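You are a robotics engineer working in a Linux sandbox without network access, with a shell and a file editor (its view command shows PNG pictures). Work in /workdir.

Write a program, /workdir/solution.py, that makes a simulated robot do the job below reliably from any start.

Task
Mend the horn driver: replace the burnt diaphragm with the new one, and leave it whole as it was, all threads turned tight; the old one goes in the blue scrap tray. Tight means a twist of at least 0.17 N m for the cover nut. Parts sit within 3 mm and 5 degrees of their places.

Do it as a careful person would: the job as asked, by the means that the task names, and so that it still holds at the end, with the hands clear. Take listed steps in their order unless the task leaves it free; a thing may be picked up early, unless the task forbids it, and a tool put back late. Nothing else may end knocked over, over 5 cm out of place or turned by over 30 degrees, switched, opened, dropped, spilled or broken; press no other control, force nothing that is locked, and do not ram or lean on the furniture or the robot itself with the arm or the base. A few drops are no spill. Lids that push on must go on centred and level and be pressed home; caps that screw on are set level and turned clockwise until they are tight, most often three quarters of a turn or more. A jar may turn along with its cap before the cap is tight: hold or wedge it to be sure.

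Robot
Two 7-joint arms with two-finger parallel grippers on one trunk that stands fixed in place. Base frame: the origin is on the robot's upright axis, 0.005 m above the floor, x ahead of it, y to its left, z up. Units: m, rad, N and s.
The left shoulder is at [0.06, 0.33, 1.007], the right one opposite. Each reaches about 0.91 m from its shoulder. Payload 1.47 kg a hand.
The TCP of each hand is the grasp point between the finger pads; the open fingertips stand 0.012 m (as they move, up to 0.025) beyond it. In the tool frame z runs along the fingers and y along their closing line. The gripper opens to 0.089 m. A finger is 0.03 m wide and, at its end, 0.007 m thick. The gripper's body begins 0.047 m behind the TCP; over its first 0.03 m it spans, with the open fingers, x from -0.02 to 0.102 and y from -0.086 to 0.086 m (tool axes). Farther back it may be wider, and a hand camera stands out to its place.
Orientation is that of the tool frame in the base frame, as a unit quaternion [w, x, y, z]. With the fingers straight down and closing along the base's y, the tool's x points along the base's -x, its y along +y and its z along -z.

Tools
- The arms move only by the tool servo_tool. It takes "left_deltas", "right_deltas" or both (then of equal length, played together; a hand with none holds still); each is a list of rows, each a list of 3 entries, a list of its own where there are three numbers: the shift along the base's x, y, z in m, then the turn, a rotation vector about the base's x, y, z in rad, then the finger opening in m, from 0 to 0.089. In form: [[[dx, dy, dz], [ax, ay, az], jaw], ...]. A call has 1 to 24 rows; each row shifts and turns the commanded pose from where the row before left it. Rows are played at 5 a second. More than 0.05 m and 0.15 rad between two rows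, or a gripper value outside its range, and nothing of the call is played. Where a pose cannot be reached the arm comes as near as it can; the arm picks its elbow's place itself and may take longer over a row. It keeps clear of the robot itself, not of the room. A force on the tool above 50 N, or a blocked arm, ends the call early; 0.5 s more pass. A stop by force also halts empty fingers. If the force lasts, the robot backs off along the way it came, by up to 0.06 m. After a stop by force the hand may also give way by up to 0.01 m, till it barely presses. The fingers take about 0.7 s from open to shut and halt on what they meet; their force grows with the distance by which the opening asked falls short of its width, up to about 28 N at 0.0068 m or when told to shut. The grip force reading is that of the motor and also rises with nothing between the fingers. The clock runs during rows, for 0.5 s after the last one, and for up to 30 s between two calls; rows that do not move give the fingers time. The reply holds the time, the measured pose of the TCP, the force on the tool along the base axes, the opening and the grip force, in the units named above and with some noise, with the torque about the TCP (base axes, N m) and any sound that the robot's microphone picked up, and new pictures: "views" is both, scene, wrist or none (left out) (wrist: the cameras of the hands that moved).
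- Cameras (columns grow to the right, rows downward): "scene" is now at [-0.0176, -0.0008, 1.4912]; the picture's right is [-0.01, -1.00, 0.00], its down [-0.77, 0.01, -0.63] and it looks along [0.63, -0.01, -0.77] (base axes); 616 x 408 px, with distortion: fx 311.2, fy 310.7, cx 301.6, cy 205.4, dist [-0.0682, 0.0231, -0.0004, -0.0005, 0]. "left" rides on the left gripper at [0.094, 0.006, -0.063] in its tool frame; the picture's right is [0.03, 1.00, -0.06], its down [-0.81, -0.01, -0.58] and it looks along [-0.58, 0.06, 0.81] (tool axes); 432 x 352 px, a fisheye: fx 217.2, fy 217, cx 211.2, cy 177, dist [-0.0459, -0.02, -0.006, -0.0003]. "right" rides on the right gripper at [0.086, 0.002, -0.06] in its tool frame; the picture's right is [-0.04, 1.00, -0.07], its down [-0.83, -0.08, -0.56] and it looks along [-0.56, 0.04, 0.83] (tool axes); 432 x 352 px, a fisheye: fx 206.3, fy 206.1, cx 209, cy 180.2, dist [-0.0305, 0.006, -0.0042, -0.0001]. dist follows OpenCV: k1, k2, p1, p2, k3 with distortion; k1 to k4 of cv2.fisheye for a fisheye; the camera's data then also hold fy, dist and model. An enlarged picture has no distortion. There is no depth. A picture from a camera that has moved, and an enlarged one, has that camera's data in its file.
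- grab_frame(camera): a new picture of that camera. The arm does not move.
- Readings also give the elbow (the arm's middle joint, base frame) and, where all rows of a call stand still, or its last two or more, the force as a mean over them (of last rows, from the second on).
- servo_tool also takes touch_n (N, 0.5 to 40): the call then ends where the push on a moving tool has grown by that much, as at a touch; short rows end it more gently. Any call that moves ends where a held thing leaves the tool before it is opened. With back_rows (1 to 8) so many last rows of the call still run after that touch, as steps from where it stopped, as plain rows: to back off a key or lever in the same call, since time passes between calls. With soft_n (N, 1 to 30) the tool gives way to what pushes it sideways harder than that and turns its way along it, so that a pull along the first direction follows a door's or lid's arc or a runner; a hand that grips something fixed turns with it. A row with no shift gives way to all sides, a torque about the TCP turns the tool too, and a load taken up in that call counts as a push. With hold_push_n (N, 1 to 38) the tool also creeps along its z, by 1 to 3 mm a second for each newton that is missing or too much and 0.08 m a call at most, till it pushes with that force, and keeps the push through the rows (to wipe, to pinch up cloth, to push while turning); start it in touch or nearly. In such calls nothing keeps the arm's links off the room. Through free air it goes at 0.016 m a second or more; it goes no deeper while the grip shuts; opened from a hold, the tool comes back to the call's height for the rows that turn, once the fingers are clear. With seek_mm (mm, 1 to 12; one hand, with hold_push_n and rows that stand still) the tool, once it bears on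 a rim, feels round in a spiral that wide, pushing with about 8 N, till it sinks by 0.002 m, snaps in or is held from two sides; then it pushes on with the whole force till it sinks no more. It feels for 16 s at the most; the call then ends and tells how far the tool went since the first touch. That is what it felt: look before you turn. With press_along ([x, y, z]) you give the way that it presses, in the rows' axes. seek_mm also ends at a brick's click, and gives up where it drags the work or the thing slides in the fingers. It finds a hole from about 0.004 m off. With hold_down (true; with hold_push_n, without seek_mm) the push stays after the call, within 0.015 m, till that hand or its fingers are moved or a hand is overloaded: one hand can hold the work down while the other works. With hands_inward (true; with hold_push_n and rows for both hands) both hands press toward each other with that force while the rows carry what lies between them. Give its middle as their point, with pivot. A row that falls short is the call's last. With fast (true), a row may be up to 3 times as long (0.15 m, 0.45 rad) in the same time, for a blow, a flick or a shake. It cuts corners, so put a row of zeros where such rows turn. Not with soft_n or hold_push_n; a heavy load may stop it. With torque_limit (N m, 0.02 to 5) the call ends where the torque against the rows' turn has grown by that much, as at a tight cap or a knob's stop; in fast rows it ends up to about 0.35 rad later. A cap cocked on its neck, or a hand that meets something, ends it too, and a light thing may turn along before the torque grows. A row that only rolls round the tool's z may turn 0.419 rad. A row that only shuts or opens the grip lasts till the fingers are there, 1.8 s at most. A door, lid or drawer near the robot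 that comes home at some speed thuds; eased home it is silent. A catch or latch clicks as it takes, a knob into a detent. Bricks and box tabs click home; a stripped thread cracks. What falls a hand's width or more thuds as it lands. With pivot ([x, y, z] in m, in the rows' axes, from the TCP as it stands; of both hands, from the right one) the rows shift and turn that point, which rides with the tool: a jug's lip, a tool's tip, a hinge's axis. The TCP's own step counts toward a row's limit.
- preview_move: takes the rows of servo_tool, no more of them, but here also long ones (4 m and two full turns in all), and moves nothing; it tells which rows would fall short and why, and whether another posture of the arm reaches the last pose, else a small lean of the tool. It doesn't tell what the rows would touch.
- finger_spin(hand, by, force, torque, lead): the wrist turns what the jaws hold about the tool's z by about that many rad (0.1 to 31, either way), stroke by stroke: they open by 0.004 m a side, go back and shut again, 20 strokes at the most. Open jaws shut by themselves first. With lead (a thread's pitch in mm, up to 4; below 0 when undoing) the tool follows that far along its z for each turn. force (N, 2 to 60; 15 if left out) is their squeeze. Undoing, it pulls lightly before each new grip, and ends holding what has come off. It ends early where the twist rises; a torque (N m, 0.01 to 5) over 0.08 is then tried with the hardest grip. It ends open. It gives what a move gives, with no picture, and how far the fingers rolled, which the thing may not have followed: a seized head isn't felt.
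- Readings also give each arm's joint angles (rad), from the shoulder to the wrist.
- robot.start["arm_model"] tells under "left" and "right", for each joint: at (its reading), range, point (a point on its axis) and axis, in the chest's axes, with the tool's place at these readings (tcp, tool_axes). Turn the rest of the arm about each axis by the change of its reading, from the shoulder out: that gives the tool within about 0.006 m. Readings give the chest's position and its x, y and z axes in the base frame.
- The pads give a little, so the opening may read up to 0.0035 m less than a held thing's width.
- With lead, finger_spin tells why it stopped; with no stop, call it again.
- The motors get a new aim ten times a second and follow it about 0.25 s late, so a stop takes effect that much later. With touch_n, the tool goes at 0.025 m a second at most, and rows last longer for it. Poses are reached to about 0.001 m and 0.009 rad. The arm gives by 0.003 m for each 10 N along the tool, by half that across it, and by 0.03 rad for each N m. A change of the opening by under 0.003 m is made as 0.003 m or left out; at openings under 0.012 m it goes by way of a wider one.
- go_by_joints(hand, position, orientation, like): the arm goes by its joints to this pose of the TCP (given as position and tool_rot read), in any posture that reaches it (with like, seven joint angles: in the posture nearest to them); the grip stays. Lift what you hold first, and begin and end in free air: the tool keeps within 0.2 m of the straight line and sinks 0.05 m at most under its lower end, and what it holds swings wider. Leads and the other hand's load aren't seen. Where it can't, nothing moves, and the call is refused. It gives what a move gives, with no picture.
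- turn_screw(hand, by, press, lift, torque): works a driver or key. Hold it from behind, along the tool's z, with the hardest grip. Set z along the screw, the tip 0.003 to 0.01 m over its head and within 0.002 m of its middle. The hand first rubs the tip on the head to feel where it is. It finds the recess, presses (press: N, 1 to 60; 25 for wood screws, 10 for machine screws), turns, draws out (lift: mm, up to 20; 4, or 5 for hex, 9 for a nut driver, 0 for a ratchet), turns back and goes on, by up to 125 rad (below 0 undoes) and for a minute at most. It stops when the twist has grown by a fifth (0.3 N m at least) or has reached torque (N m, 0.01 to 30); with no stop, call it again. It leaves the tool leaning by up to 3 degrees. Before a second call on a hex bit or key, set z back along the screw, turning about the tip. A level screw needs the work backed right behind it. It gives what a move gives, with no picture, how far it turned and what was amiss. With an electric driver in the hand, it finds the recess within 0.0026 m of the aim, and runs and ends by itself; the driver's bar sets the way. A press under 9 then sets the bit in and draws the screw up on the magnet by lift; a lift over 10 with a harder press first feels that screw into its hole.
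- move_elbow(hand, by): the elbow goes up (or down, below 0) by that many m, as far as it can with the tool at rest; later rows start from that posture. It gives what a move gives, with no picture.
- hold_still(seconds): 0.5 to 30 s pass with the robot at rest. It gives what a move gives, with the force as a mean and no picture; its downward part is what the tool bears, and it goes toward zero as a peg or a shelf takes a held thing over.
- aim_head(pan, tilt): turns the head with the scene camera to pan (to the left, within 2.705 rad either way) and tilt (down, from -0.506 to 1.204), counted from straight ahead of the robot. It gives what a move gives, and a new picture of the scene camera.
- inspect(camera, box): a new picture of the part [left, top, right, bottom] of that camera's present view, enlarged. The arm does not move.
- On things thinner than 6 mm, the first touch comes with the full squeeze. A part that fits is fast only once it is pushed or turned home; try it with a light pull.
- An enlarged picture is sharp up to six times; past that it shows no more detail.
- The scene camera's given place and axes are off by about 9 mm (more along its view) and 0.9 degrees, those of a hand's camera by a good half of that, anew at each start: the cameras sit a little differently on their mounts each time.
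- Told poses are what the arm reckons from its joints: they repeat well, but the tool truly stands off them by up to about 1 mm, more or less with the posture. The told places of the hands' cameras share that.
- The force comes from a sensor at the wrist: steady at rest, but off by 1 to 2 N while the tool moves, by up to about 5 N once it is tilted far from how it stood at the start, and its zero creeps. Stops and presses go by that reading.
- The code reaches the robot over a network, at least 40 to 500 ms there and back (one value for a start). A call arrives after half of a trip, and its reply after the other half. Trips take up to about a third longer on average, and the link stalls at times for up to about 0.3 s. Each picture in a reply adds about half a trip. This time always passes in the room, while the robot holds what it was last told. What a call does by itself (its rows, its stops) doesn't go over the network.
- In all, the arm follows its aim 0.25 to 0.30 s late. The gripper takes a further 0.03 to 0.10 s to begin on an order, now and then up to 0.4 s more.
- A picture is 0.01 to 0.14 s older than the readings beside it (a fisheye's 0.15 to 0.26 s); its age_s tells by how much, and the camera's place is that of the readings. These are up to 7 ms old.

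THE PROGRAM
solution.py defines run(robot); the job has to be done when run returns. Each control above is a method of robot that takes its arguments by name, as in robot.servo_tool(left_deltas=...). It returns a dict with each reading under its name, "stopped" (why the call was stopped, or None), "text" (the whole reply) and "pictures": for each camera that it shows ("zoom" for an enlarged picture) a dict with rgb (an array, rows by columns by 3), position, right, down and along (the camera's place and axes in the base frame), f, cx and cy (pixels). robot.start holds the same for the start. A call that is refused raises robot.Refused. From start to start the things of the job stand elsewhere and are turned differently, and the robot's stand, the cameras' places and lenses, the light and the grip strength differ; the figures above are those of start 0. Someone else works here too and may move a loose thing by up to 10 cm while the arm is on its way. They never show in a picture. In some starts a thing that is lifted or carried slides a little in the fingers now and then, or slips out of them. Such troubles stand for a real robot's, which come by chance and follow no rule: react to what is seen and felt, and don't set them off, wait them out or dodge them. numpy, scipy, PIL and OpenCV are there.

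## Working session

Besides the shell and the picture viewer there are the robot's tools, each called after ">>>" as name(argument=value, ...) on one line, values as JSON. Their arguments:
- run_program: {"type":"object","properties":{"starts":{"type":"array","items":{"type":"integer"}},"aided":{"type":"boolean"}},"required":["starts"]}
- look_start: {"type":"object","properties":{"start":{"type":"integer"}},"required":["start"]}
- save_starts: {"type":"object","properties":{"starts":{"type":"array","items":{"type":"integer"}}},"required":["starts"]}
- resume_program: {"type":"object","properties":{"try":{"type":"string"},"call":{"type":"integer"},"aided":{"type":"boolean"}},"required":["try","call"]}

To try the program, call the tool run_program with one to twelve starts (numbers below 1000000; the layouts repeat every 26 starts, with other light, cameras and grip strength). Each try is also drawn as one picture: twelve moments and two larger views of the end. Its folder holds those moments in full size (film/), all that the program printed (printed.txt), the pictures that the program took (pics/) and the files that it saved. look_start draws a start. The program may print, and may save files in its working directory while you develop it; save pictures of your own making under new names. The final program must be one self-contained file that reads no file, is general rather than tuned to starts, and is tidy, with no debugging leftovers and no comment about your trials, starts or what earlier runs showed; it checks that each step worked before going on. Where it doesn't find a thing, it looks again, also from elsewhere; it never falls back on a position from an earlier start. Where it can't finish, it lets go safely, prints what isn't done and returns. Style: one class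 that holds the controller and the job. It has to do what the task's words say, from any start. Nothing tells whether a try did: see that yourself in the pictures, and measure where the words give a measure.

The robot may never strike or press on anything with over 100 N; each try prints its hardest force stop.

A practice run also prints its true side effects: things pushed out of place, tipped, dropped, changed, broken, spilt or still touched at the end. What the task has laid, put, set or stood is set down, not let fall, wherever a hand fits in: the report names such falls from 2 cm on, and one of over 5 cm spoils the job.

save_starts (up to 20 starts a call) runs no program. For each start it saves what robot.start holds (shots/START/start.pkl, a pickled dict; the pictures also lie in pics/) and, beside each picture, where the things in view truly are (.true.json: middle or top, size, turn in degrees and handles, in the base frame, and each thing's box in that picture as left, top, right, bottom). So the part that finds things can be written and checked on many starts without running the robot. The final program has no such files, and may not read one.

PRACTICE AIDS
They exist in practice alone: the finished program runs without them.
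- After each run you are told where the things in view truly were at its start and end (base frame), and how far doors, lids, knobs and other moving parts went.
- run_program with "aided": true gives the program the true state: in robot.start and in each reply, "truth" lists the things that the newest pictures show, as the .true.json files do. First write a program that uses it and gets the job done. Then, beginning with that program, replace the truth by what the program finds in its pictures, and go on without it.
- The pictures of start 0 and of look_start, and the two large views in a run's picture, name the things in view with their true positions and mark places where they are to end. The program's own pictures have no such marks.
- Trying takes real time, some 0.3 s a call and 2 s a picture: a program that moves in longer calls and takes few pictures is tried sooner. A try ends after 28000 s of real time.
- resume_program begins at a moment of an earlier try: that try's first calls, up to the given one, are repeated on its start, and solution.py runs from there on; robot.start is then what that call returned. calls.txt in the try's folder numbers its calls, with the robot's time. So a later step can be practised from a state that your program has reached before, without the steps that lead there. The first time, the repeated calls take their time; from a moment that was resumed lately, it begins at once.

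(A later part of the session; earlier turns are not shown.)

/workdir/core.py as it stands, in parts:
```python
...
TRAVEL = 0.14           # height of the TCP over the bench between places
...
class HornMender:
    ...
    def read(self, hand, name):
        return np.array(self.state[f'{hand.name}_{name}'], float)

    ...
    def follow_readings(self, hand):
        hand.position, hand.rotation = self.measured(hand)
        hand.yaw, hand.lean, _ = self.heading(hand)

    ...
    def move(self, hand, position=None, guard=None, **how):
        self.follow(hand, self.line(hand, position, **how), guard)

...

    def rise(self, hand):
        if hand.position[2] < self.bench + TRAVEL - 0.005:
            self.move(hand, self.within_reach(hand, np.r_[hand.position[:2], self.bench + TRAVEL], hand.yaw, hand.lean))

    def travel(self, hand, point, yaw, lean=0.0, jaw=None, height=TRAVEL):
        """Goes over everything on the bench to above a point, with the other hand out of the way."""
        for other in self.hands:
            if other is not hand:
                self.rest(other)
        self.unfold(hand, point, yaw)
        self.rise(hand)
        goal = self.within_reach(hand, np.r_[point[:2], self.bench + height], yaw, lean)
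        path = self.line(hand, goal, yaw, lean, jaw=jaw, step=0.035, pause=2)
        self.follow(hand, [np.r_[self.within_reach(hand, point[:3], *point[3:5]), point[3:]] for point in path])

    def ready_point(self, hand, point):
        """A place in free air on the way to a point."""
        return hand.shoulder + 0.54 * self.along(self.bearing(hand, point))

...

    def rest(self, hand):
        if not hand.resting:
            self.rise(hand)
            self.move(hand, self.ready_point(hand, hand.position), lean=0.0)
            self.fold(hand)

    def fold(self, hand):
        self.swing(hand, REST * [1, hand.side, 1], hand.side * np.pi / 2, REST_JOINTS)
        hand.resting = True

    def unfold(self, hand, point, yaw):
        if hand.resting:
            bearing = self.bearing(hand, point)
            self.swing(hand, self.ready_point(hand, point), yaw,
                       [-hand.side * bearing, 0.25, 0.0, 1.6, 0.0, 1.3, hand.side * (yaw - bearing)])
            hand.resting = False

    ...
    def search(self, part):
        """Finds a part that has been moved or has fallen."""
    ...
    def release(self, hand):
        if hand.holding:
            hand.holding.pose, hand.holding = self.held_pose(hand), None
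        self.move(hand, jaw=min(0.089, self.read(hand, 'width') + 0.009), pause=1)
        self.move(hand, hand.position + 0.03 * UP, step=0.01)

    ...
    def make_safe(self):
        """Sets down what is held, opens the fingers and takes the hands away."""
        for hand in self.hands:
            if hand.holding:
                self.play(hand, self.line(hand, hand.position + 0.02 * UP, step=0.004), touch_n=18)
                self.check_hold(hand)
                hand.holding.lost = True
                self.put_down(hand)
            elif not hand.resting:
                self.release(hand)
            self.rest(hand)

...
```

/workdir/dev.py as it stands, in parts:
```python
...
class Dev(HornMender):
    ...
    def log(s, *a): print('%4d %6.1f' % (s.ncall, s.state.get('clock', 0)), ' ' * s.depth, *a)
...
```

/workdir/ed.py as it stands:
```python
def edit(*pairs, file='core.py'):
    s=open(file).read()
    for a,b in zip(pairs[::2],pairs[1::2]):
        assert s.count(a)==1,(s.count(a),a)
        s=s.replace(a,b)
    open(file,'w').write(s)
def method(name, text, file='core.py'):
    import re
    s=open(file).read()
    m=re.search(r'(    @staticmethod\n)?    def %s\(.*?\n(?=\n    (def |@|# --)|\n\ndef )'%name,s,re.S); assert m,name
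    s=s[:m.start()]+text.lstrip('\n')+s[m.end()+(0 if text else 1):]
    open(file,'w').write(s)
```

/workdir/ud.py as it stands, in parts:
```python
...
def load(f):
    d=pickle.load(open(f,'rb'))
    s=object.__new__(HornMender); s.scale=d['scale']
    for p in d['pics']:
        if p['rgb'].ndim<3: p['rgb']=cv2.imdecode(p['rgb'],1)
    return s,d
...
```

>>> run_program(starts=[117,118,119,120,121,122,123,124,125,126,127,128], aided=true)

```text
start 117: the program ran to its end; ended at 890 s after 397 calls; force stops 0; side effects: none; picture: runs/056_start117/film.png
truly, at the start (base frame, m): horn driver magnet middle [0.621, 0.188, 0.802], turned -77.0 degrees; new diaphragm middle [0.628, 0.0, 0.771], turned 158.0 degrees; throat cover middle [0.621, 0.188, 0.835], turned -77.0 degrees; cover nut middle [0.671, 0.199, 0.836], turned -77.0 degrees; cover nut middle [0.587, 0.225, 0.836], turned -77.0 degrees; cover nut middle [0.606, 0.14, 0.836], turned -77.0 degrees; blue scrap tray top [0.68, -0.163, 0.768], turned -96.0 degrees; blue scrap tray middle [0.68, -0.163, 0.775], turned -96.0 degrees; green capacitor middle [0.767, -0.087, 0.774], turned -92.0 degrees; black capacitor middle [0.773, -0.148, 0.778], turned -133.0 degrees; spirit bottle cap middle [0.793, 0.433, 0.894], turned -126.0 degrees; brown capacitor middle [0.827, -0.054, 0.781], turned -58.0 degrees; insulating tape middle [0.8, 0.036, 0.773], turned -54.0 degrees; green nine-volt battery middle [0.831, -0.195, 0.789], turned -75.0 degrees; cleaning spirit bottle middle [0.793, 0.433, 0.831], turned -126.0 degrees; blue nine-volt battery middle [0.84, -0.256, 0.789], turned -92.0 degrees
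truly, at the end (base frame, m): horn driver magnet middle [0.621, 0.188, 0.802], turned -77.0 degrees; new diaphragm middle [0.622, 0.189, 0.814], turned 22.0 degrees; throat cover middle [0.622, 0.188, 0.835], turned -77.0 degrees; cover nut middle [0.689, 0.346, 0.774], turned -63.0 degrees; cover nut middle [0.751, 0.355, 0.772], turned 111.0 degrees; cover nut middle [0.651, 0.29, 0.772], turned 73.0 degrees; burnt diaphragm middle [0.679, -0.162, 0.775], turned 171.0 degrees; blue scrap tray top [0.68, -0.163, 0.768], turned -96.0 degrees; spirit bottle cap middle [0.793, 0.433, 0.894], turned -126.0 degrees; cleaning spirit bottle middle [0.793, 0.433, 0.831], turned -126.0 degrees; steel dish middle [0.815, 0.279, 0.783], turned -73.0 degrees; supply power switch middle [0.9, 0.278, 0.821], turned to -11.0 degrees (shut -11.0, open 11.0); supply volts knob middle [0.898, 0.217, 0.819], turned to -135.0 degrees (shut -135.0, open 135.0); blue memory stick middle [0.804, 0.134, 0.769], turned -22.0 degrees; red fan lead middle [0.895, 0.162, 0.768]; bench power supply middle [0.994, 0.257, 0.837], turned -84.0 degrees
truly, parts that move: supply volts knob turns from -135 (shut) to 135 (open) degrees: -135 at the start, -135 to -135 on the way, -135 at the end; supply power switch turns from -11 (shut) to 11 (open) degrees: -11 at the start, -11 to -11 on the way, -11 at the end
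154 410.9 lower_onto_bench ('the cover slipped out of the fingers')
344 793.7 pick ('the nut 1 slipped out of the fingers')
371 861.5 NOTE ['row 5 (row 5: the arm is stretched; short by 0.007 m and 0.052 rad)']
371 861.5 search ('the left arm fell short of its goal')
373 863.8 NOTE ['row 2 (row 2: the arm is stretched; short by 0.007 m and 0.0 rad)']
373 863.8 make_safe ('the left arm fell short of its goal')
375 866.1 NOTE ['row 2 (row 2: the arm is stretched; short by 0.004 m and 0.0 rad)']
375 866.1 make_safe ('the left arm fell short of its goal')
377 868.2 NOTE ['row 1 (row 1: the arm is stretched; short by 0.007 m and 0.0 rad)']
377 868.2 make_safe ('the left arm fell short of its goal')
379 870.3 NOTE ['row 1 (row 1: the arm is stretched; short by 0.005 m and 0.0 rad)']
379 870.3 make_safe ('the left arm fell short of its goal')
Not done: tighten nut 1, tighten nut 2, tighten nut 3, put the driver back in its place, see that the burnt diaphragm is

start 118: the program ran to its end; ended at 1416 s after 541 calls; force stops 0; side effects: none; picture: runs/056_start118/film.png
truly, at the start (base frame, m): horn driver magnet middle [0.735, 0.185, 0.79], turned -94.0 degrees; new diaphragm middle [0.747, -0.025, 0.758], turned -174.0 degrees; throat cover middle [0.734, 0.185, 0.824], turned -94.0 degrees; cover nut middle [0.787, 0.181, 0.826], turned 31.0 degrees; cover nut middle [0.712, 0.232, 0.825], turned -94.0 degrees; cover nut middle [0.705, 0.142, 0.827], turned -145.0 degrees; blue scrap tray top [0.686, -0.128, 0.755], turned -101.0 degrees
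truly, at the end (base frame, m): horn driver magnet middle [0.735, 0.184, 0.79], turned -98.0 degrees; new diaphragm middle [0.736, 0.184, 0.803], turned -145.0 degrees; throat cover middle [0.736, 0.184, 0.824], turned -99.0 degrees; cover nut middle [0.787, 0.177, 0.825], turned 96.0 degrees; cover nut middle [0.716, 0.233, 0.825], turned -11.0 degrees; cover nut middle [0.703, 0.143, 0.825], turned 136.0 degrees; burnt diaphragm middle [0.684, -0.125, 0.762], turned -130.0 degrees; blue scrap tray top [0.686, -0.128, 0.755], turned -101.0 degrees
truly, parts that move: supply power switch turns from -11 (shut) to 11 (open) degrees: -11 at the start, -11 to -11 on the way, -11 at the end; supply volts knob turns from -135 (shut) to 135 (open) degrees: -135 at the start, -135 to -135 on the way, -135 at the end
80 219.2 pick ('the nut 1 slipped out of the fingers')
378 1006.2 reach_for ('the nut 2 is not where it was')
The horn driver is mended.

start 119: the program ran to its end; ended at 1039 s after 464 calls; force stops 0; side effects: none; picture: runs/056_start119/film.png
truly, at the start (base frame, m): horn driver magnet middle [0.627, 0.257, 0.798], turned -45.0 degrees; new diaphragm middle [0.792, 0.1, 0.767], turned 81.0 degrees; throat cover middle [0.626, 0.256, 0.832], turned -45.0 degrees; cover nut middle [0.663, 0.293, 0.835], turned -163.0 degrees; cover nut middle [0.577, 0.27, 0.833], turned -45.0 degrees; cover nut middle [0.64, 0.207, 0.834], turned 111.0 degrees; blue scrap tray top [0.738, -0.014, 0.764], turned -66.0 degrees
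truly, at the end (base frame, m): horn driver magnet middle [0.626, 0.257, 0.798], turned -45.0 degrees; new diaphragm middle [0.626, 0.257, 0.811], turned -118.0 degrees; spacer ring middle [0.626, 0.257, 0.816], turned -46.0 degrees; throat cover middle [0.627, 0.257, 0.832], turned -45.0 degrees; cover nut middle [0.663, 0.293, 0.833], turned -171.0 degrees; cover nut middle [0.577, 0.271, 0.833], turned 174.0 degrees; cover nut middle [0.639, 0.207, 0.833], turned -165.0 degrees; burnt diaphragm middle [0.735, -0.015, 0.771], turned -97.0 degrees; blue scrap tray top [0.738, -0.014, 0.764], turned -66.0 degrees
truly, parts that move: supply volts knob turns from -135 (shut) to 135 (open) degrees: -135 at the start, -135 to -135 on the way, -135 at the end; supply power switch turns from -11 (shut) to 11 (open) degrees: -11 at the start, -11 to -11 on the way, -11 at the end
394 881.2 reach_for ('the nut 3 is not where it was')
The horn driver is mended.

start 120: the program ran to its end; ended at 943 s after 437 calls; force stops 0; side effects: none; picture: runs/056_start120/film.png
truly, at the start (base frame, m): horn driver magnet middle [0.647, -0.058, 0.797], turned -119.0 degrees; new diaphragm middle [0.535, -0.273, 0.765], turned -154.0 degrees; throat cover middle [0.647, -0.058, 0.83], turned -119.0 degrees; cover nut middle [0.692, -0.084, 0.832], turned -119.0 degrees; cover nut middle [0.646, -0.007, 0.832], turned 29.0 degrees; cover nut middle [0.602, -0.085, 0.832], turned -119.0 degrees; blue scrap tray top [0.59, -0.36, 0.762], turned -117.0 degrees; blue scrap tray middle [0.59, -0.36, 0.769], turned -117.0 degrees; brown capacitor middle [0.695, -0.356, 0.774], turned -58.0 degrees; black capacitor middle [0.713, -0.406, 0.771], turned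 -95.0 degrees; green capacitor middle [0.758, -0.381, 0.768], turned -143.0 degrees; green nine-volt battery middle [0.76, -0.438, 0.783], turned -143.0 degrees; blue nine-volt battery middle [0.741, -0.536, 0.783], turned -84.0 degrees; red iron switch middle [0.695, -0.626, 0.786], turned to -11.0 degrees (shut -11.0, open 11.0); insulating tape middle [0.795, -0.237, 0.768], turned -77.0 degrees
truly, at the end (base frame, m): horn driver magnet middle [0.647, -0.058, 0.797], turned -119.0 degrees; new diaphragm middle [0.647, -0.058, 0.81], turned -178.0 degrees; throat cover middle [0.647, -0.058, 0.83], turned -119.0 degrees; cover nut middle [0.692, -0.084, 0.832], turned -17.0 degrees; cover nut middle [0.646, -0.006, 0.832], turned 74.0 degrees; cover nut middle [0.602, -0.084, 0.832], turned -46.0 degrees; burnt diaphragm middle [0.591, -0.358, 0.769], turned -117.0 degrees; blue scrap tray top [0.59, -0.36, 0.762], turned -117.0 degrees; blue scrap tray middle [0.59, -0.36, 0.769], turned -117.0 degrees; red iron switch middle [0.695, -0.626, 0.786], turned to -11.0 degrees (shut -11.0, open 11.0)
truly, parts that move: red iron switch turns from -11 (shut) to 11 (open) degrees: -11 at the start, -11 to -11 on the way, -11 at the end; supply volts knob turns from -135 (shut) to 135 (open) degrees: -135 at the start, -135 to -135 on the way, -135 at the end; supply power switch turns from -11 (shut) to 11 (open) degrees: -11 at the start, -11 to -11 on the way, -11 at the end
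The horn driver is mended.

start 121: the program ran to its end; ended at 1240 s after 516 calls; force stops 0; side effects: none; picture: runs/056_start121/film.png
truly, at the start (base frame, m): horn driver magnet middle [0.641, 0.199, 0.794], turned -139.0 degrees; new diaphragm middle [0.671, -0.132, 0.762], turned -82.0 degrees; throat cover middle [0.641, 0.199, 0.828], turned -139.0 degrees; cover nut middle [0.676, 0.159, 0.83], turned 11.0 degrees; cover nut middle [0.658, 0.248, 0.829], turned -139.0 degrees; cover nut middle [0.59, 0.189, 0.83], turned -70.0 degrees; blue scrap tray top [0.697, 0.005, 0.759], turned 52.0 degrees; blue scrap tray middle [0.697, 0.005, 0.766], turned 52.0 degrees; black capacitor middle [0.777, -0.085, 0.768], turned -73.0 degrees; brown capacitor middle [0.805, 0.036, 0.771], turned -99.0 degrees
truly, at the end (base frame, m): horn driver magnet middle [0.641, 0.199, 0.794], turned -140.0 degrees; new diaphragm middle [0.642, 0.199, 0.807], turned 137.0 degrees; spacer ring middle [0.643, 0.199, 0.812], turned -140.0 degrees; throat cover middle [0.642, 0.199, 0.828], turned -140.0 degrees; cover nut middle [0.675, 0.159, 0.829], turned 17.0 degrees; cover nut middle [0.659, 0.248, 0.829], turned -20.0 degrees; cover nut middle [0.59, 0.19, 0.829], turned 20.0 degrees; burnt diaphragm middle [0.698, 0.005, 0.766], turned -128.0 degrees; blue scrap tray top [0.697, 0.005, 0.759], turned 52.0 degrees
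truly, parts that move: supply power switch turns from -11 (shut) to 11 (open) degrees: -11 at the start, -11 to -11 on the way, -11 at the end; supply volts knob turns from -135 (shut) to 135 (open) degrees: -135 at the start, -135 to -135 on the way, -135 at the end
437 1057.0 NOTE ['heard: thud']
437 1057.0 lower_onto_seat ('the nut 3 slipped out of the fingers')
The horn driver is mended.

start 122: the program ran to its end; ended at 1206 s after 492 calls; force stops 0; side effects: none; picture: runs/056_start122/film.png
truly, at the start (base frame, m): horn driver magnet middle [0.587, 0.313, 0.8], turned -105.0 degrees; new diaphragm middle [0.691, 0.119, 0.768], turned -159.0 degrees; throat cover middle [0.587, 0.313, 0.834], turned -105.0 degrees; cover nut middle [0.638, 0.299, 0.836], turned -159.0 degrees; cover nut middle [0.574, 0.364, 0.838], turned 9.0 degrees; cover nut middle [0.55, 0.275, 0.835], turned -105.0 degrees; blue scrap tray top [0.582, 0.023, 0.764], turned -73.0 degrees; blue scrap tray middle [0.582, 0.023, 0.77], turned -73.0 degrees; brown capacitor middle [0.74, 0.046, 0.776], turned -61.0 degrees; spirit bottle cap middle [0.731, 0.557, 0.89], turned -60.0 degrees; green capacitor middle [0.76, 0.005, 0.771], turned -36.0 degrees
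truly, at the end (base frame, m): horn driver magnet middle [0.587, 0.313, 0.8], turned -105.0 degrees; new diaphragm middle [0.587, 0.314, 0.813], turned -148.0 degrees; spacer ring middle [0.588, 0.313, 0.818], turned -105.0 degrees; throat cover middle [0.588, 0.314, 0.834], turned -105.0 degrees; cover nut middle [0.639, 0.299, 0.835], turned -95.0 degrees; cover nut middle [0.574, 0.364, 0.835], turned -177.0 degrees; cover nut middle [0.55, 0.276, 0.835], turned 51.0 degrees; burnt diaphragm middle [0.583, 0.024, 0.771], turned -74.0 degrees; blue scrap tray top [0.582, 0.023, 0.764], turned -73.0 degrees; spirit bottle cap middle [0.731, 0.557, 0.89], turned -60.0 degrees
truly, parts that move: supply volts knob turns from -135 (shut) to 135 (open) degrees: -135 at the start, -135 to -135 on the way, -135 at the end; supply power switch turns from -11 (shut) to 11 (open) degrees: -11 at the start, -11 to -11 on the way, -11 at the end
61 170.7 pick ('the nut 1 slipped out of the fingers')
The horn driver is mended.

start 123: the program ran to its end; ended at 1149 s after 502 calls; force stops 0; side effects: none; picture: runs/056_start123/film.png
truly, at the start (base frame, m): horn driver magnet middle [0.696, 0.201, 0.807], turned -116.0 degrees; new diaphragm middle [0.782, 0.022, 0.776], turned 62.0 degrees; throat cover middle [0.695, 0.201, 0.84], turned -116.0 degrees; cover nut middle [0.741, 0.179, 0.842], turned -146.0 degrees; cover nut middle [0.692, 0.252, 0.843], turned 85.0 degrees; cover nut middle [0.653, 0.173, 0.842], turned -116.0 degrees; blue scrap tray top [0.703, -0.099, 0.773], turned -80.0 degrees; blue scrap tray middle [0.703, -0.099, 0.781], turned -80.0 degrees; green capacitor middle [0.786, -0.095, 0.779], turned -91.0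 degrees; brown capacitor middle [0.831, -0.029, 0.786], turned -56.0 degrees; black capacitor middle [0.824, -0.18, 0.781], turned -87.0 degrees; green nine-volt battery middle [0.88, -0.147, 0.794], turned -86.0 degrees
truly, at the end (base frame, m): horn driver magnet middle [0.694, 0.201, 0.807], turned -116.0 degrees; new diaphragm middle [0.695, 0.201, 0.82], turned 50.0 degrees; throat cover middle [0.694, 0.201, 0.84], turned -116.0 degrees; cover nut middle [0.74, 0.178, 0.842], turned 174.0 degrees; cover nut middle [0.691, 0.252, 0.842], turned -88.0 degrees; cover nut middle [0.652, 0.173, 0.842], turned -21.0 degrees; burnt diaphragm middle [0.703, -0.098, 0.78], turned 110.0 degrees; blue scrap tray top [0.703, -0.099, 0.773], turned -80.0 degrees
truly, parts that move: supply volts knob turns from -135 (shut) to 135 (open) degrees: -135 at the start, -135 to -135 on the way, -135 at the end; supply power switch turns from -11 (shut) to 11 (open) degrees: -11 at the start, -11 to -11 on the way, -11 at the end
84 236.1 pick ('the nut 2 slipped out of the fingers')
The horn driver is mended.

start 124: the program ran to its end; ended at 885 s after 407 calls; force stops 0; side effects: none; picture: runs/056_start124/film.png
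truly, at the start (base frame, m): horn driver magnet middle [0.637, 0.334, 0.796], turned -51.0 degrees; new diaphragm middle [0.575, 0.132, 0.764], turned 150.0 degrees; throat cover middle [0.636, 0.334, 0.831], turned -51.0 degrees; cover nut middle [0.678, 0.368, 0.832], turned -51.0 degrees; cover nut middle [0.587, 0.353, 0.832], turned 71.0 degrees; cover nut middle [0.645, 0.282, 0.834], turned 157.0 degrees; blue scrap tray top [0.709, 0.083, 0.761], turned 109.0 degrees
truly, at the end (base frame, m): horn driver magnet middle [0.636, 0.335, 0.796], turned -51.0 degrees; new diaphragm middle [0.636, 0.336, 0.809], turned -151.0 degrees; spacer ring middle [0.637, 0.336, 0.814], turned -51.0 degrees; throat cover middle [0.636, 0.335, 0.831], turned -51.0 degrees; cover nut middle [0.677, 0.369, 0.832], turned 158.0 degrees; cover nut middle [0.586, 0.354, 0.832], turned 38.0 degrees; cover nut middle [0.644, 0.283, 0.832], turned -1.0 degrees; burnt diaphragm middle [0.709, 0.083, 0.768], turned -71.0 degrees; blue scrap tray top [0.709, 0.083, 0.761], turned 109.0 degrees; black motorbike key middle [0.601, -0.696, 0.76], turned -153.0 degrees
truly, parts that move: supply volts knob turns from -135 (shut) to 135 (open) degrees: -135 at the start, -135 to -135 on the way, -135 at the end; supply power switch turns from -11 (shut) to 11 (open) degrees: -11 at the start, -11 to -11 on the way, -11 at the end
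The horn driver is mended.

start 125: the program ran to its end; ended at 1101 s after 500 calls; force stops 0; side effects: none; picture: runs/056_start125/film.png
truly, at the start (base frame, m): horn driver magnet middle [0.663, 0.026, 0.791], turned -95.0 degrees; new diaphragm middle [0.554, -0.104, 0.76], turned -155.0 degrees; throat cover middle [0.663, 0.026, 0.825], turned -95.0 degrees; cover nut middle [0.714, 0.021, 0.828], turned 94.0 degrees; cover nut middle [0.642, 0.073, 0.828], turned -147.0 degrees; cover nut middle [0.633, -0.016, 0.826], turned -95.0 degrees; blue scrap tray top [0.646, -0.208, 0.758], turned -101.0 degrees; blue scrap tray middle [0.646, -0.208, 0.765], turned -101.0 degrees; green capacitor middle [0.734, -0.157, 0.764], turned -109.0 degrees
truly, at the end (base frame, m): horn driver magnet middle [0.662, 0.027, 0.791], turned -95.0 degrees; new diaphragm middle [0.663, 0.026, 0.804], turned 97.0 degrees; throat cover middle [0.663, 0.027, 0.825], turned -95.0 degrees; cover nut middle [0.713, 0.022, 0.826], turned 122.0 degrees; cover nut middle [0.641, 0.073, 0.826], turned -77.0 degrees; cover nut middle [0.633, -0.015, 0.826], turned 89.0 degrees; burnt diaphragm middle [0.645, -0.206, 0.765], turned 68.0 degrees; blue scrap tray top [0.646, -0.208, 0.758], turned -101.0 degrees; black motorbike key middle [0.505, -0.83, 0.757], turned -162.0 degrees
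truly, parts that move: supply volts knob turns from -135 (shut) to 135 (open) degrees: -135 at the start, -135 to -135 on the way, -135 at the end; supply power switch turns from -11 (shut) to 11 (open) degrees: -11 at the start, -11 to -11 on the way, -11 at the end
The horn driver is mended.

start 126: the program ran to its end; ended at 975 s after 430 calls; force stops 0; side effects: none; picture: runs/056_start126/film.png
truly, at the start (base frame, m): horn driver magnet middle [0.69, 0.232, 0.796], turned -120.0 degrees; new diaphragm middle [0.776, 0.089, 0.764], turned 106.0 degrees; throat cover middle [0.69, 0.233, 0.83], turned -120.0 degrees; cover nut middle [0.735, 0.206, 0.832], turned -99.0 degrees; cover nut middle [0.69, 0.285, 0.831], turned 32.0 degrees; cover nut middle [0.644, 0.207, 0.831], turned -120.0 degrees; blue scrap tray top [0.721, -0.031, 0.761], turned 80.0 degrees
truly, at the end (base frame, m): horn driver magnet middle [0.69, 0.233, 0.796], turned -121.0 degrees; new diaphragm middle [0.69, 0.233, 0.809], turned 29.0 degrees; spacer ring middle [0.691, 0.233, 0.813], turned -120.0 degrees; throat cover middle [0.69, 0.233, 0.83], turned -121.0 degrees; cover nut middle [0.735, 0.206, 0.831], turned -132.0 degrees; cover nut middle [0.69, 0.285, 0.831], turned 146.0 degrees; cover nut middle [0.644, 0.208, 0.831], turned 1.0 degrees; burnt diaphragm middle [0.72, -0.029, 0.768], turned -100.0 degrees; blue scrap tray top [0.721, -0.031, 0.761], turned 80.0 degrees
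truly, parts that move: supply volts knob turns from -135 (shut) to 135 (open) degrees: -135 at the start, -135 to -135 on the way, -135 at the end; supply power switch turns from -11 (shut) to 11 (open) degrees: -11 at the start, -11 to -11 on the way, -11 at the end
The horn driver is mended.

start 127: the program ran to its end; ended at 1154 s after 476 calls; force stops 0; side effects: none; picture: runs/056_start127/film.png
truly, at the start (base frame, m): horn driver magnet middle [0.655, -0.006, 0.792], turned -110.0 degrees; new diaphragm middle [0.543, -0.189, 0.76], turned -35.0 degrees; throat cover middle [0.655, -0.006, 0.826], turned -110.0 degrees; cover nut middle [0.705, -0.024, 0.829], turned 169.0 degrees; cover nut middle [0.646, 0.046, 0.828], turned -176.0 degrees; cover nut middle [0.615, -0.04, 0.829], turned 40.0 degrees; blue scrap tray top [0.66, -0.187, 0.756], turned 84.0 degrees; blue scrap tray middle [0.66, -0.187, 0.763], turned 84.0 degrees; green capacitor middle [0.725, -0.279, 0.763], turned -64.0 degrees; brown capacitor middle [0.769, -0.212, 0.768], turned -138.0 degrees
truly, at the end (base frame, m): horn driver magnet middle [0.653, -0.004, 0.792], turned -110.0 degrees; new diaphragm middle [0.653, -0.004, 0.804], turned -68.0 degrees; throat cover middle [0.653, -0.004, 0.826], turned -110.0 degrees; cover nut middle [0.702, -0.022, 0.827], turned -107.0 degrees; cover nut middle [0.643, 0.048, 0.827], turned 125.0 degrees; cover nut middle [0.613, -0.038, 0.827], turned 65.0 degrees; burnt diaphragm middle [0.661, -0.187, 0.764], turned -66.0 degrees; blue scrap tray top [0.66, -0.187, 0.756], turned 84.0 degrees
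truly, parts that move: supply volts knob turns from -135 (shut) to 135 (open) degrees: -135 at the start, -135 to -135 on the way, -135 at the end; supply power switch turns from -11 (shut) to 11 (open) degrees: -11 at the start, -11 to -11 on the way, -11 at the end; red iron switch turns from -11 (shut) to 11 (open) degrees: -11 at the start, -11 to -11 on the way, -11 at the end
The horn driver is mended.

start 128: the program ran to its end; ended at 1060 s after 501 calls; force stops 0; side effects: none; picture: runs/056_start128/film.png
truly, at the start (base frame, m): horn driver magnet middle [0.652, 0.375, 0.792], turned -57.0 degrees; new diaphragm middle [0.799, 0.108, 0.761], turned 156.0 degrees; throat cover middle [0.652, 0.375, 0.826], turned -57.0 degrees; cover nut middle [0.696, 0.403, 0.828], turned -102.0 degrees; cover nut middle [0.606, 0.399, 0.828], turned -57.0 degrees; cover nut middle [0.655, 0.323, 0.828], turned -57.0 degrees; blue scrap tray top [0.649, 0.135, 0.757], turned 60.0 degrees; blue scrap tray middle [0.649, 0.135, 0.764], turned 60.0 degrees
truly, at the end (base frame, m): horn driver magnet middle [0.652, 0.375, 0.792], turned -57.0 degrees; new diaphragm middle [0.652, 0.376, 0.805], turned -152.0 degrees; spacer ring middle [0.653, 0.377, 0.81], turned -57.0 degrees; throat cover middle [0.652, 0.376, 0.826], turned -57.0 degrees; cover nut middle [0.696, 0.404, 0.828], turned 64.0 degrees; cover nut middle [0.605, 0.399, 0.828], turned 15.0 degrees; cover nut middle [0.655, 0.323, 0.828], turned 8.0 degrees; burnt diaphragm middle [0.65, 0.137, 0.764], turned -127.0 degrees; blue scrap tray top [0.649, 0.135, 0.757], turned 60.0 degrees
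truly, parts that move: supply volts knob turns from -135 (shut) to 135 (open) degrees: -135 at the start, -135 to -135 on the way, -135 at the end; supply power switch turns from -11 (shut) to 11 (open) degrees: -11 at the start, -11 to -11 on the way, -11 at the end; red iron switch turns from -11 (shut) to 11 (open) degrees: -11 at the start, -11 to -11 on the way, -11 at the end
The horn driver is mended.
```

```bash
cd /workdir && awk '$1>=344 && $1<=372' runs/056_start117/log.txt | sed 's/ F \[[^]]*\] M \[[^]]*\]//; s/  */ /g; s/, /,/g' | cut -c1-150 | tail -n +8; awk '$1==373 || $1==397' runs/056_start117/log.txt | grep ' q ' | sed 's/ F \[[^]]*\] M \[[^]]*\]//; s/  */ /g; s/, /,/g'; cat kin.py | head -30
```

```text
 349 801.8 > search nut 1
 351 805.9 . l 6 {} [0.726,0.3102,1.0045] w 0.0884 0.0 q [0.03,0.812,0.005,0.749,-0.009,1.581,0.002] 
 352 805.9 fit#96 search nut 1 (0,1) [0.7315 0.2981 0.764 2.8369 0. 0. ] score 0.66 err [1.5 2.1 4. ] tilt 90
 352 805.9 > examine left nut 1 [0.7315 0.2981 0.7741]
 353 815.9 . l 16 {} [0.7294,0.3189,0.9145] w 0.0884 0.1 q [0.166,0.794,-0.267,1.059,0.195,1.312,1.614] 
 355 820.2 . l 16 {} [0.752,0.2967,0.9149] w 0.0884 0.1 q [0.035,0.929,0.035,0.806,-0.033,1.407,-0.052] 
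 356 820.2 fit#97 examine nut 1 (0,1,2,4,5) [0.725 0.3018 0.7737 2.8369 1.2101 1.0255] score 0.64 err [-5. 5.8 13.7] tilt 90
 356 820.2 < examine [0.725 0.3018 0.7737 2.8369 1.2101 1.0255]
 356 820.2 > pick left nut 1
 356 820.2 > reach_for left nut 1 -0.606 0.85
 357 829.8 . l 10 {} [0.7242,0.3002,0.9048] w 0.0325 0.1 q [-0.808,0.634,0.923,1.96,0.576,0.108,-1.325] 
 358 834.5 . l 5 {'touch_n': 6} [0.7241,0.3003,0.8147] w 0.0325 0.0 q [-0.798,0.892,0.929,1.95,0.51,-0.066,-1.44] 
 359 835.9 . l 3 {} [0.7241,0.3003,0.8148] w 0.0325 0.0 q [-0.798,0.892,0.929,1.95,0.51,-0.066,-1.44] 
 360 837.2 . l 3 {} [0.7241,0.2992,0.8137] w 0.0325 0.1 q [-0.794,0.895,0.927,1.95,0.51,-0.068,-1.44] 
 361 839.8 . l 9 {'touch_n': 6} [0.7244,0.2992,0.7932] w 0.0325 0.2 q [-0.791,0.956,0.925,1.936,0.485,-0.101,-1.461] 
 362 841.5 . l 3 {} [0.7244,0.2993,0.7932] w 0.0213 25.7 q [-0.791,0.956,0.925,1.936,0.485,-0.101,-1.461] 
 363 843.5 . l 6 {'touch_n': 14} [0.724,0.2992,0.8185] w 0.0213 25.6 q [-0.796,0.881,0.927,1.951,0.501,-0.061,-1.424] 
 363 843.5 > put_down left 
 363 843.5 > lower_onto_bench left nut 1 [0.68 0.345 0.764]
 364 846.2 . l 1 {'touch_n': 8} [0.7245,0.2993,0.8432] w 0.0213 25.8 q [-0.801,0.81,0.929,1.96,0.515,-0.017,-1.386] 
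 365 849.4 . l 9 {'touch_n': 8} [0.6822,0.3434,0.8439] w 0.0213 26.0 q [-0.401,0.867,0.864,1.874,1.171,-0.993,-1.056] 
 366 851.6 . l 1 {'touch_n': 4.0} [0.682,0.3427,0.8055] w 0.0213 25.8 q [-0.372,0.944,0.81,1.881,1.07,-1.005,-0.963] 
 366 851.6 > touch_down left 0.7937
 367 855.3 . l 23 {'touch_n': 3.0} [0.6823,0.3431,0.7927] w 0.0192 25.7 q [-0.361,0.97,0.789,1.878,1.04,-1.007,-0.937] stopped in row 15 (left hand): 
 367 855.3 < touch_down -0.0009766150336670831
 367 855.3 < lower_onto_bench True
 368 856.7 . l 2 {} [0.6824,0.3431,0.7927] w 0.0284 0.1 q [-0.361,0.97,0.789,1.876,1.04,-1.007,-0.937] 
 369 858.2 . l 4 {} [0.6818,0.3435,0.8232] w 0.0284 0.0 q [-0.374,0.892,0.813,1.887,1.121,-0.983,-0.991] 
 369 858.2 > search nut 1
 370 859.6 . l 3 {} [0.6824,0.3438,0.9045] w 0.0284 0.0 q [-0.422,0.735,0.908,1.831,1.358,-0.951,-1.216] 
 371 861.5 . l 10 {} [0.6922,0.3444,0.9604] w 0.0887 0.0 q [-0.199,1.133,1.164,0.541,1.95,-1.426,-2.637] 
 371 861.5 NOTE ['row 5 (row 5: the arm is stretched; short by 0.007 m and 0.052 rad)']
 371 861.5 SETBACK search RuntimeError('the left arm fell short of its goal')
 371 861.5 > make_safe
 372 862.6 . l 2 {} [0.6922,0.3446,0.9606] w 0.0887 0.1 q [-0.206,1.133,1.168,0.545,1.955,-1.422,-2.635] 
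 373 863.8 . l 4 {} [0.6911,0.3448,0.9675] w 0.0887 0.0 q [-0.204,1.168,1.34,0.513,1.787,-1.482,-2.635] 
 397 889.8 . l 4 {} [0.6759,0.3449,1.0124] w 0.0887 0.1 q [-0.201,1.148,1.567,0.49,1.585,-1.607,-2.642] 
import numpy as np
from scipy.spatial.transform import Rotation as Rot
from scipy.optimize import least_squares
class Arm:
    def __init__(s,start,h):
        m=start['arm_model'][h]
        s.at=np.array(m['at']); s.range=np.array(m['range']); s.point=np.array(m['point']); s.axis=np.array(m['axis'])
        s.axis/=np.linalg.norm(s.axis,axis=1)[:,None]
        s.tcp=np.array(m['tcp']); s.tool=np.array(m['tool_axes']).T
        s.cp=np.array(start['chest position']); s.cR=np.array(start['chest axes']).T
        s.shoulder=s.cp+s.cR@s.point[0]
    def fk(s,q):
        R=np.eye(3);t=np.zeros(3)
        Ms=Rot.from_rotvec(s.axis*(np.asarray(q)-s.at)[:,None]).as_matrix()
        for M,p in zip(Ms,s.point):
            t=t+R@(p-M@p); R=R@M
        return s.cp+s.cR@(R@s.tcp+t), s.cR@R@s.tool
    def ik(s,p,R):
        d=np.asarray(p)-s.shoulder; a=np.arctan2(d[1],d[0]); sg=np.sign(s.axis[0][2])
        x=R.as_matrix()[:,0]; roll=(np.arctan2(x[1],x[0])-a+np.pi)%(2*np.pi)-np.pi
        q0=np.array([sg*a,0.5,0,1.4,0,1.3,np.clip(-sg*roll,-3,3)])
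        def f(q):
            P,M=s.fk(q)
            return np.r_[(P-p)*10,(Rot.from_matrix(M)*R.inv()).as_rotvec(),0.01*q[2]]
        r=least_squares(f,q0,bounds=s.range.T)
        return r.x,np.linalg.norm(r.fun[:6])
```

```bash
cd /workdir; cmp core.py core_bak55.py; python3 - <<'E'
import glob,re,pickle,numpy as np
for f in sorted(glob.glob('runs/0[3-9]*/log.txt')):
    out=[];cur=None
    for l in open(f):
        m=re.search(r'^ *(\d+).* q \[(.*?)\]',l)
        if not m: continue
        q=np.array(eval(m[2]))
        if q[5]<0.1:
            cur=cur or [m[1],0,0,0]; cur[1]+=1; cur[2]=min(cur[2],q[5]); cur[3]=max(cur[3],abs(q[4]))
        elif cur: out.append('%s+%d q6 %.1f q5 %.1f'%tuple(cur)); cur=None
    if cur: out.append('%s+%d q6 %.1f q5 %.1f END'%tuple(cur))
    if out: print(f[5:-8],'; '.join(out))
s=pickle.load(open(glob.glob('shots/*/start.pkl')[0],'rb')); print(s['arm_model']['left']['range'])
E
```

```text
031_start34 93+6 q6 -0.1 q5 0.2; 112+6 q6 -0.1 q5 0.4; 131+6 q6 -0.4 q5 0.2; 150+8 q6 -0.8 q5 0.6
032_start34 55+6 q6 -0.8 q5 0.0
039_start15 340+10 q6 -0.0 q5 0.7; 626+6 q6 0.0 q5 0.5
042_start22 40+6 q6 -0.8 q5 0.8
043_start15 13+7 q6 -0.1 q5 0.5; 21+4 q6 0.0 q5 1.0; 39+6 q6 -0.9 q5 0.4
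047_start39 379+6 q6 -0.7 q5 0.5
048_start40 23+6 q6 -0.2 q5 0.5
049_start66 234+3 q6 0.0 q5 0.7
049_start67 214+6 q6 -0.3 q5 0.2
049_start73 135+6 q6 -0.5 q5 0.1; 154+6 q6 -0.8 q5 0.4
050_start105 328+8 q6 -0.7 q5 0.7; 345+9 q6 -0.2 q5 0.9; 488+5 q6 0.0 q5 1.3
050_start107 359+5 q6 0.0 q5 0.0
050_start113 385+11 q6 -0.6 q5 0.7; 483+6 q6 -0.1 q5 0.7
051_start105 37+8 q6 -0.4 q5 1.3; 78+8 q6 -0.6 q5 0.4
052_start105 63+6 q6 -0.0 q5 0.8
055_start102 62+6 q6 -1.0 q5 0.4
056_start117 358+40 q6 -1.6 q5 2.0 END
056_start119 186+13 q6 -0.7 q5 0.1
[[-3.05433, 3.05433], [-2.02458, 2.05949], [-3.05433, 3.05433], [-0.05236, 3.15905], [-3.05433, 3.05433], [-1.65806, 3.10669], [-3.05433, 3.05433]]
```

```bash
cd /workdir && cat > p33.py <<'E'
from ed import *
method('rest','''    def rest(self, hand):
        """Draws the hand back into free air, as far as the arm's posture lets it, and folds the arm."""
        if hand.resting:
            return
        try:
            self.rise(hand)
            self.move(hand, self.ready_point(hand, hand.position), lean=0.0)
        except RuntimeError:
            if hand.position[2] < self.bench + TRAVEL - 0.01:
                raise
        self.fold(hand)
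''')
edit('''        for other in self.hands:
            if other is not hand:
                self.rest(other)
        self.unfold(hand, point, yaw)''','''        inverted_wrist = hand.lean < 0.3 and self.read(hand, 'joint angles')[5] < 0
        for other in self.hands:
            if other is not hand or inverted_wrist and not hand.holding:
                self.rest(other)
        self.unfold(hand, point, yaw)''')
E
python3 p33.py; sed -n '/def rest(/,/def unfold/p' core.py | tail -9; ls runs/056_start117/s*.pkl | tail -2
S=$(ls runs/056_start117/s*.pkl | tail -2 | head -1); cat > res.txt <<E

RESUME=('${S#runs/}','tighten nut 1','''
for h in s.hands: s.follow_readings(h)
s.nuts[0].lost=True; s.nuts[0].pose[:2]=s.main.position[:2]
s.make_safe()
''')
STOP_AFTER='tighten nut 2'
E
cat core.py dev.py res.txt > solution.py
```

```text
            if hand.position[2] < self.bench + TRAVEL - 0.01:
                raise
        self.fold(hand)

    def fold(self, hand):
        self.swing(hand, REST * [1, hand.side, 1], hand.side * np.pi / 2, REST_JOINTS)
        hand.resting = True

    def unfold(self, hand, point, yaw):
runs/056_start117/s0335.pkl
runs/056_start117/s0391.pkl
```

>>> resume_program(try="056_start117", call=371, aided=true)

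```text
start 117: the program ran to its end; ended at 864 s after 2 calls; force stops 0; side effects: none; picture: runs/057_start117/film.png
truly, at the start (base frame, m): horn driver magnet middle [0.621, 0.188, 0.802], turned -77.0 degrees; new diaphragm middle [0.628, 0.0, 0.771], turned 158.0 degrees; throat cover middle [0.621, 0.188, 0.835], turned -77.0 degrees; cover nut middle [0.671, 0.199, 0.836], turned -77.0 degrees; cover nut middle [0.587, 0.225, 0.836], turned -77.0 degrees; cover nut middle [0.606, 0.14, 0.836], turned -77.0 degrees; blue scrap tray top [0.68, -0.163, 0.768], turned -96.0 degrees; blue scrap tray middle [0.68, -0.163, 0.775], turned -96.0 degrees; green capacitor middle [0.767, -0.087, 0.774], turned -92.0 degrees; black capacitor middle [0.773, -0.148, 0.778], turned -133.0 degrees; spirit bottle cap middle [0.793, 0.433, 0.894], turned -126.0 degrees; brown capacitor middle [0.827, -0.054, 0.781], turned -58.0 degrees; insulating tape middle [0.8, 0.036, 0.773], turned -54.0 degrees; green nine-volt battery middle [0.831, -0.195, 0.789], turned -75.0 degrees; cleaning spirit bottle middle [0.793, 0.433, 0.831], turned -126.0 degrees; blue nine-volt battery middle [0.84, -0.256, 0.789], turned -92.0 degrees
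truly, at the end (base frame, m): horn driver magnet middle [0.621, 0.188, 0.802], turned -77.0 degrees; new diaphragm middle [0.622, 0.189, 0.814], turned 22.0 degrees; throat cover middle [0.622, 0.188, 0.835], turned -77.0 degrees; cover nut middle [0.689, 0.346, 0.774], turned -63.0 degrees; cover nut middle [0.751, 0.355, 0.772], turned 111.0 degrees; cover nut middle [0.651, 0.29, 0.772], turned 73.0 degrees; burnt diaphragm middle [0.679, -0.162, 0.775], turned 171.0 degrees; blue scrap tray top [0.68, -0.163, 0.768], turned -96.0 degrees; spirit bottle cap middle [0.793, 0.433, 0.894], turned -126.0 degrees; cleaning spirit bottle middle [0.793, 0.433, 0.831], turned -126.0 degrees; steel dish middle [0.815, 0.279, 0.783], turned -73.0 degrees; supply power switch middle [0.9, 0.278, 0.821], turned to -11.0 degrees (shut -11.0, open 11.0); supply volts knob middle [0.898, 0.217, 0.819], turned to -135.0 degrees (shut -135.0, open 135.0); blue memory stick middle [0.804, 0.134, 0.769], turned -22.0 degrees; red fan lead middle [0.895, 0.162, 0.768]; bench power supply middle [0.994, 0.257, 0.837], turned -84.0 degrees
truly, parts that move: supply volts knob turns from -135 (shut) to 135 (open) degrees: -135 at the start, -135 to -135 on the way, -135 at the end; supply power switch turns from -11 (shut) to 11 (open) degrees: -11 at the start, -11 to -11 on the way, -11 at the end; test fan turns from 0 (shut) to 360 (open) degrees: -0 at the start, -0 to -0 on the way, -0 at the end; red iron switch turns from -11 (shut) to 11 (open) degrees: -11 at the start, -11 to -11 on the way, -11 at the end
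2 863.8 NOTE ['row 2 (row 2: the arm is stretched; short by 0.007 m and 0.0 rad)']
2 863.8 make_safe ('the left arm fell short of its goal')
RuntimeError: the left arm fell short of its goal
```

```bash
cd /workdir && cat > p34.py <<'E'
from ed import *
edit('''    def rise(self, hand):
        if hand.position[2] < self.bench + TRAVEL - 0.005:''','''    def aloft(self, hand):
        return hand.position[2] > self.bench + TRAVEL - 0.005

    def rise(self, hand):
        if not self.aloft(hand):''',
'''            if hand.position[2] < self.bench + TRAVEL - 0.01:
                raise''','''            if not self.aloft(hand):
                raise''',
'''            elif not hand.resting:
                self.release(hand)''','''            elif not self.aloft(hand):
                self.release(hand)''')
E
python3 p34.py; cat core.py dev.py res.txt > solution.py
```

```text
(no output)
```

>>> resume_program(try="056_start117", call=371, aided=true)

```text
start 117: the program ran to its end; ended at 1262 s after 180 calls; force stops 0; side effects: none; picture: runs/058_start117/film.png
truly, at the start (base frame, m): horn driver magnet middle [0.621, 0.188, 0.802], turned -77.0 degrees; new diaphragm middle [0.628, 0.0, 0.771], turned 158.0 degrees; throat cover middle [0.621, 0.188, 0.835], turned -77.0 degrees; cover nut middle [0.671, 0.199, 0.836], turned -77.0 degrees; cover nut middle [0.587, 0.225, 0.836], turned -77.0 degrees; cover nut middle [0.606, 0.14, 0.836], turned -77.0 degrees; blue scrap tray top [0.68, -0.163, 0.768], turned -96.0 degrees; blue scrap tray middle [0.68, -0.163, 0.775], turned -96.0 degrees; green capacitor middle [0.767, -0.087, 0.774], turned -92.0 degrees; black capacitor middle [0.773, -0.148, 0.778], turned -133.0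 degrees; spirit bottle cap middle [0.793, 0.433, 0.894], turned -126.0 degrees; brown capacitor middle [0.827, -0.054, 0.781], turned -58.0 degrees; insulating tape middle [0.8, 0.036, 0.773], turned -54.0 degrees; green nine-volt battery middle [0.831, -0.195, 0.789], turned -75.0 degrees; cleaning spirit bottle middle [0.793, 0.433, 0.831], turned -126.0 degrees; blue nine-volt battery middle [0.84, -0.256, 0.789], turned -92.0 degrees
truly, at the end (base frame, m): horn driver magnet middle [0.621, 0.188, 0.802], turned -78.0 degrees; throat cover middle [0.622, 0.188, 0.835], turned -77.0 degrees; cover nut middle [0.671, 0.199, 0.836], turned -148.0 degrees; cover nut middle [0.751, 0.355, 0.772], turned 111.0 degrees; cover nut middle [0.651, 0.29, 0.772], turned 73.0 degrees; burnt diaphragm middle [0.679, -0.162, 0.775], turned 171.0 degrees; blue scrap tray top [0.68, -0.163, 0.768], turned -96.0 degrees; black motorbike key middle [0.577, -0.792, 0.768], turned -157.0 degrees
truly, parts that move: supply power switch turns from -11 (shut) to 11 (open) degrees: -11 at the start, -11 to -11 on the way, -11 at the end; supply volts knob turns from -135 (shut) to 135 (open) degrees: -135 at the start, -135 to -135 on the way, -135 at the end
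1 862.7 NOTE ['row 1 (row 1: the arm is stretched; short by 0.021 m and 0.087 rad)']
40 966.0 lower_onto_seat ('the nut 1 slipped out of the fingers')
Not done: tighten nut 2, tighten nut 3, put the driver back in its place, see that the burnt diaphragm is still in the t
```

```bash
cd /workdir && awk '$1>=1 && $1<=5' runs/058_start117/log.txt | grep ' q ' | sed 's/ F \[[^]]*\] M \[[^]]*\]//; s/  */ /g; s/, /,/g' | cut -c1-130; cp core.py core_bak58.py; cat core.py dev.py > solution.py
```

```text
 1 862.7 . l 3 {} [0.6798,0.3436,0.9658] w 0.0887 0.1 q [-0.222,1.176,1.391,0.545,1.761,-1.531,-2.62] 
 4 872.1 . l 6 {} [0.712,0.3465,1.0044] w 0.0887 0.1 q [-0.033,0.696,0.014,0.946,-0.007,1.496,0.0] 
```

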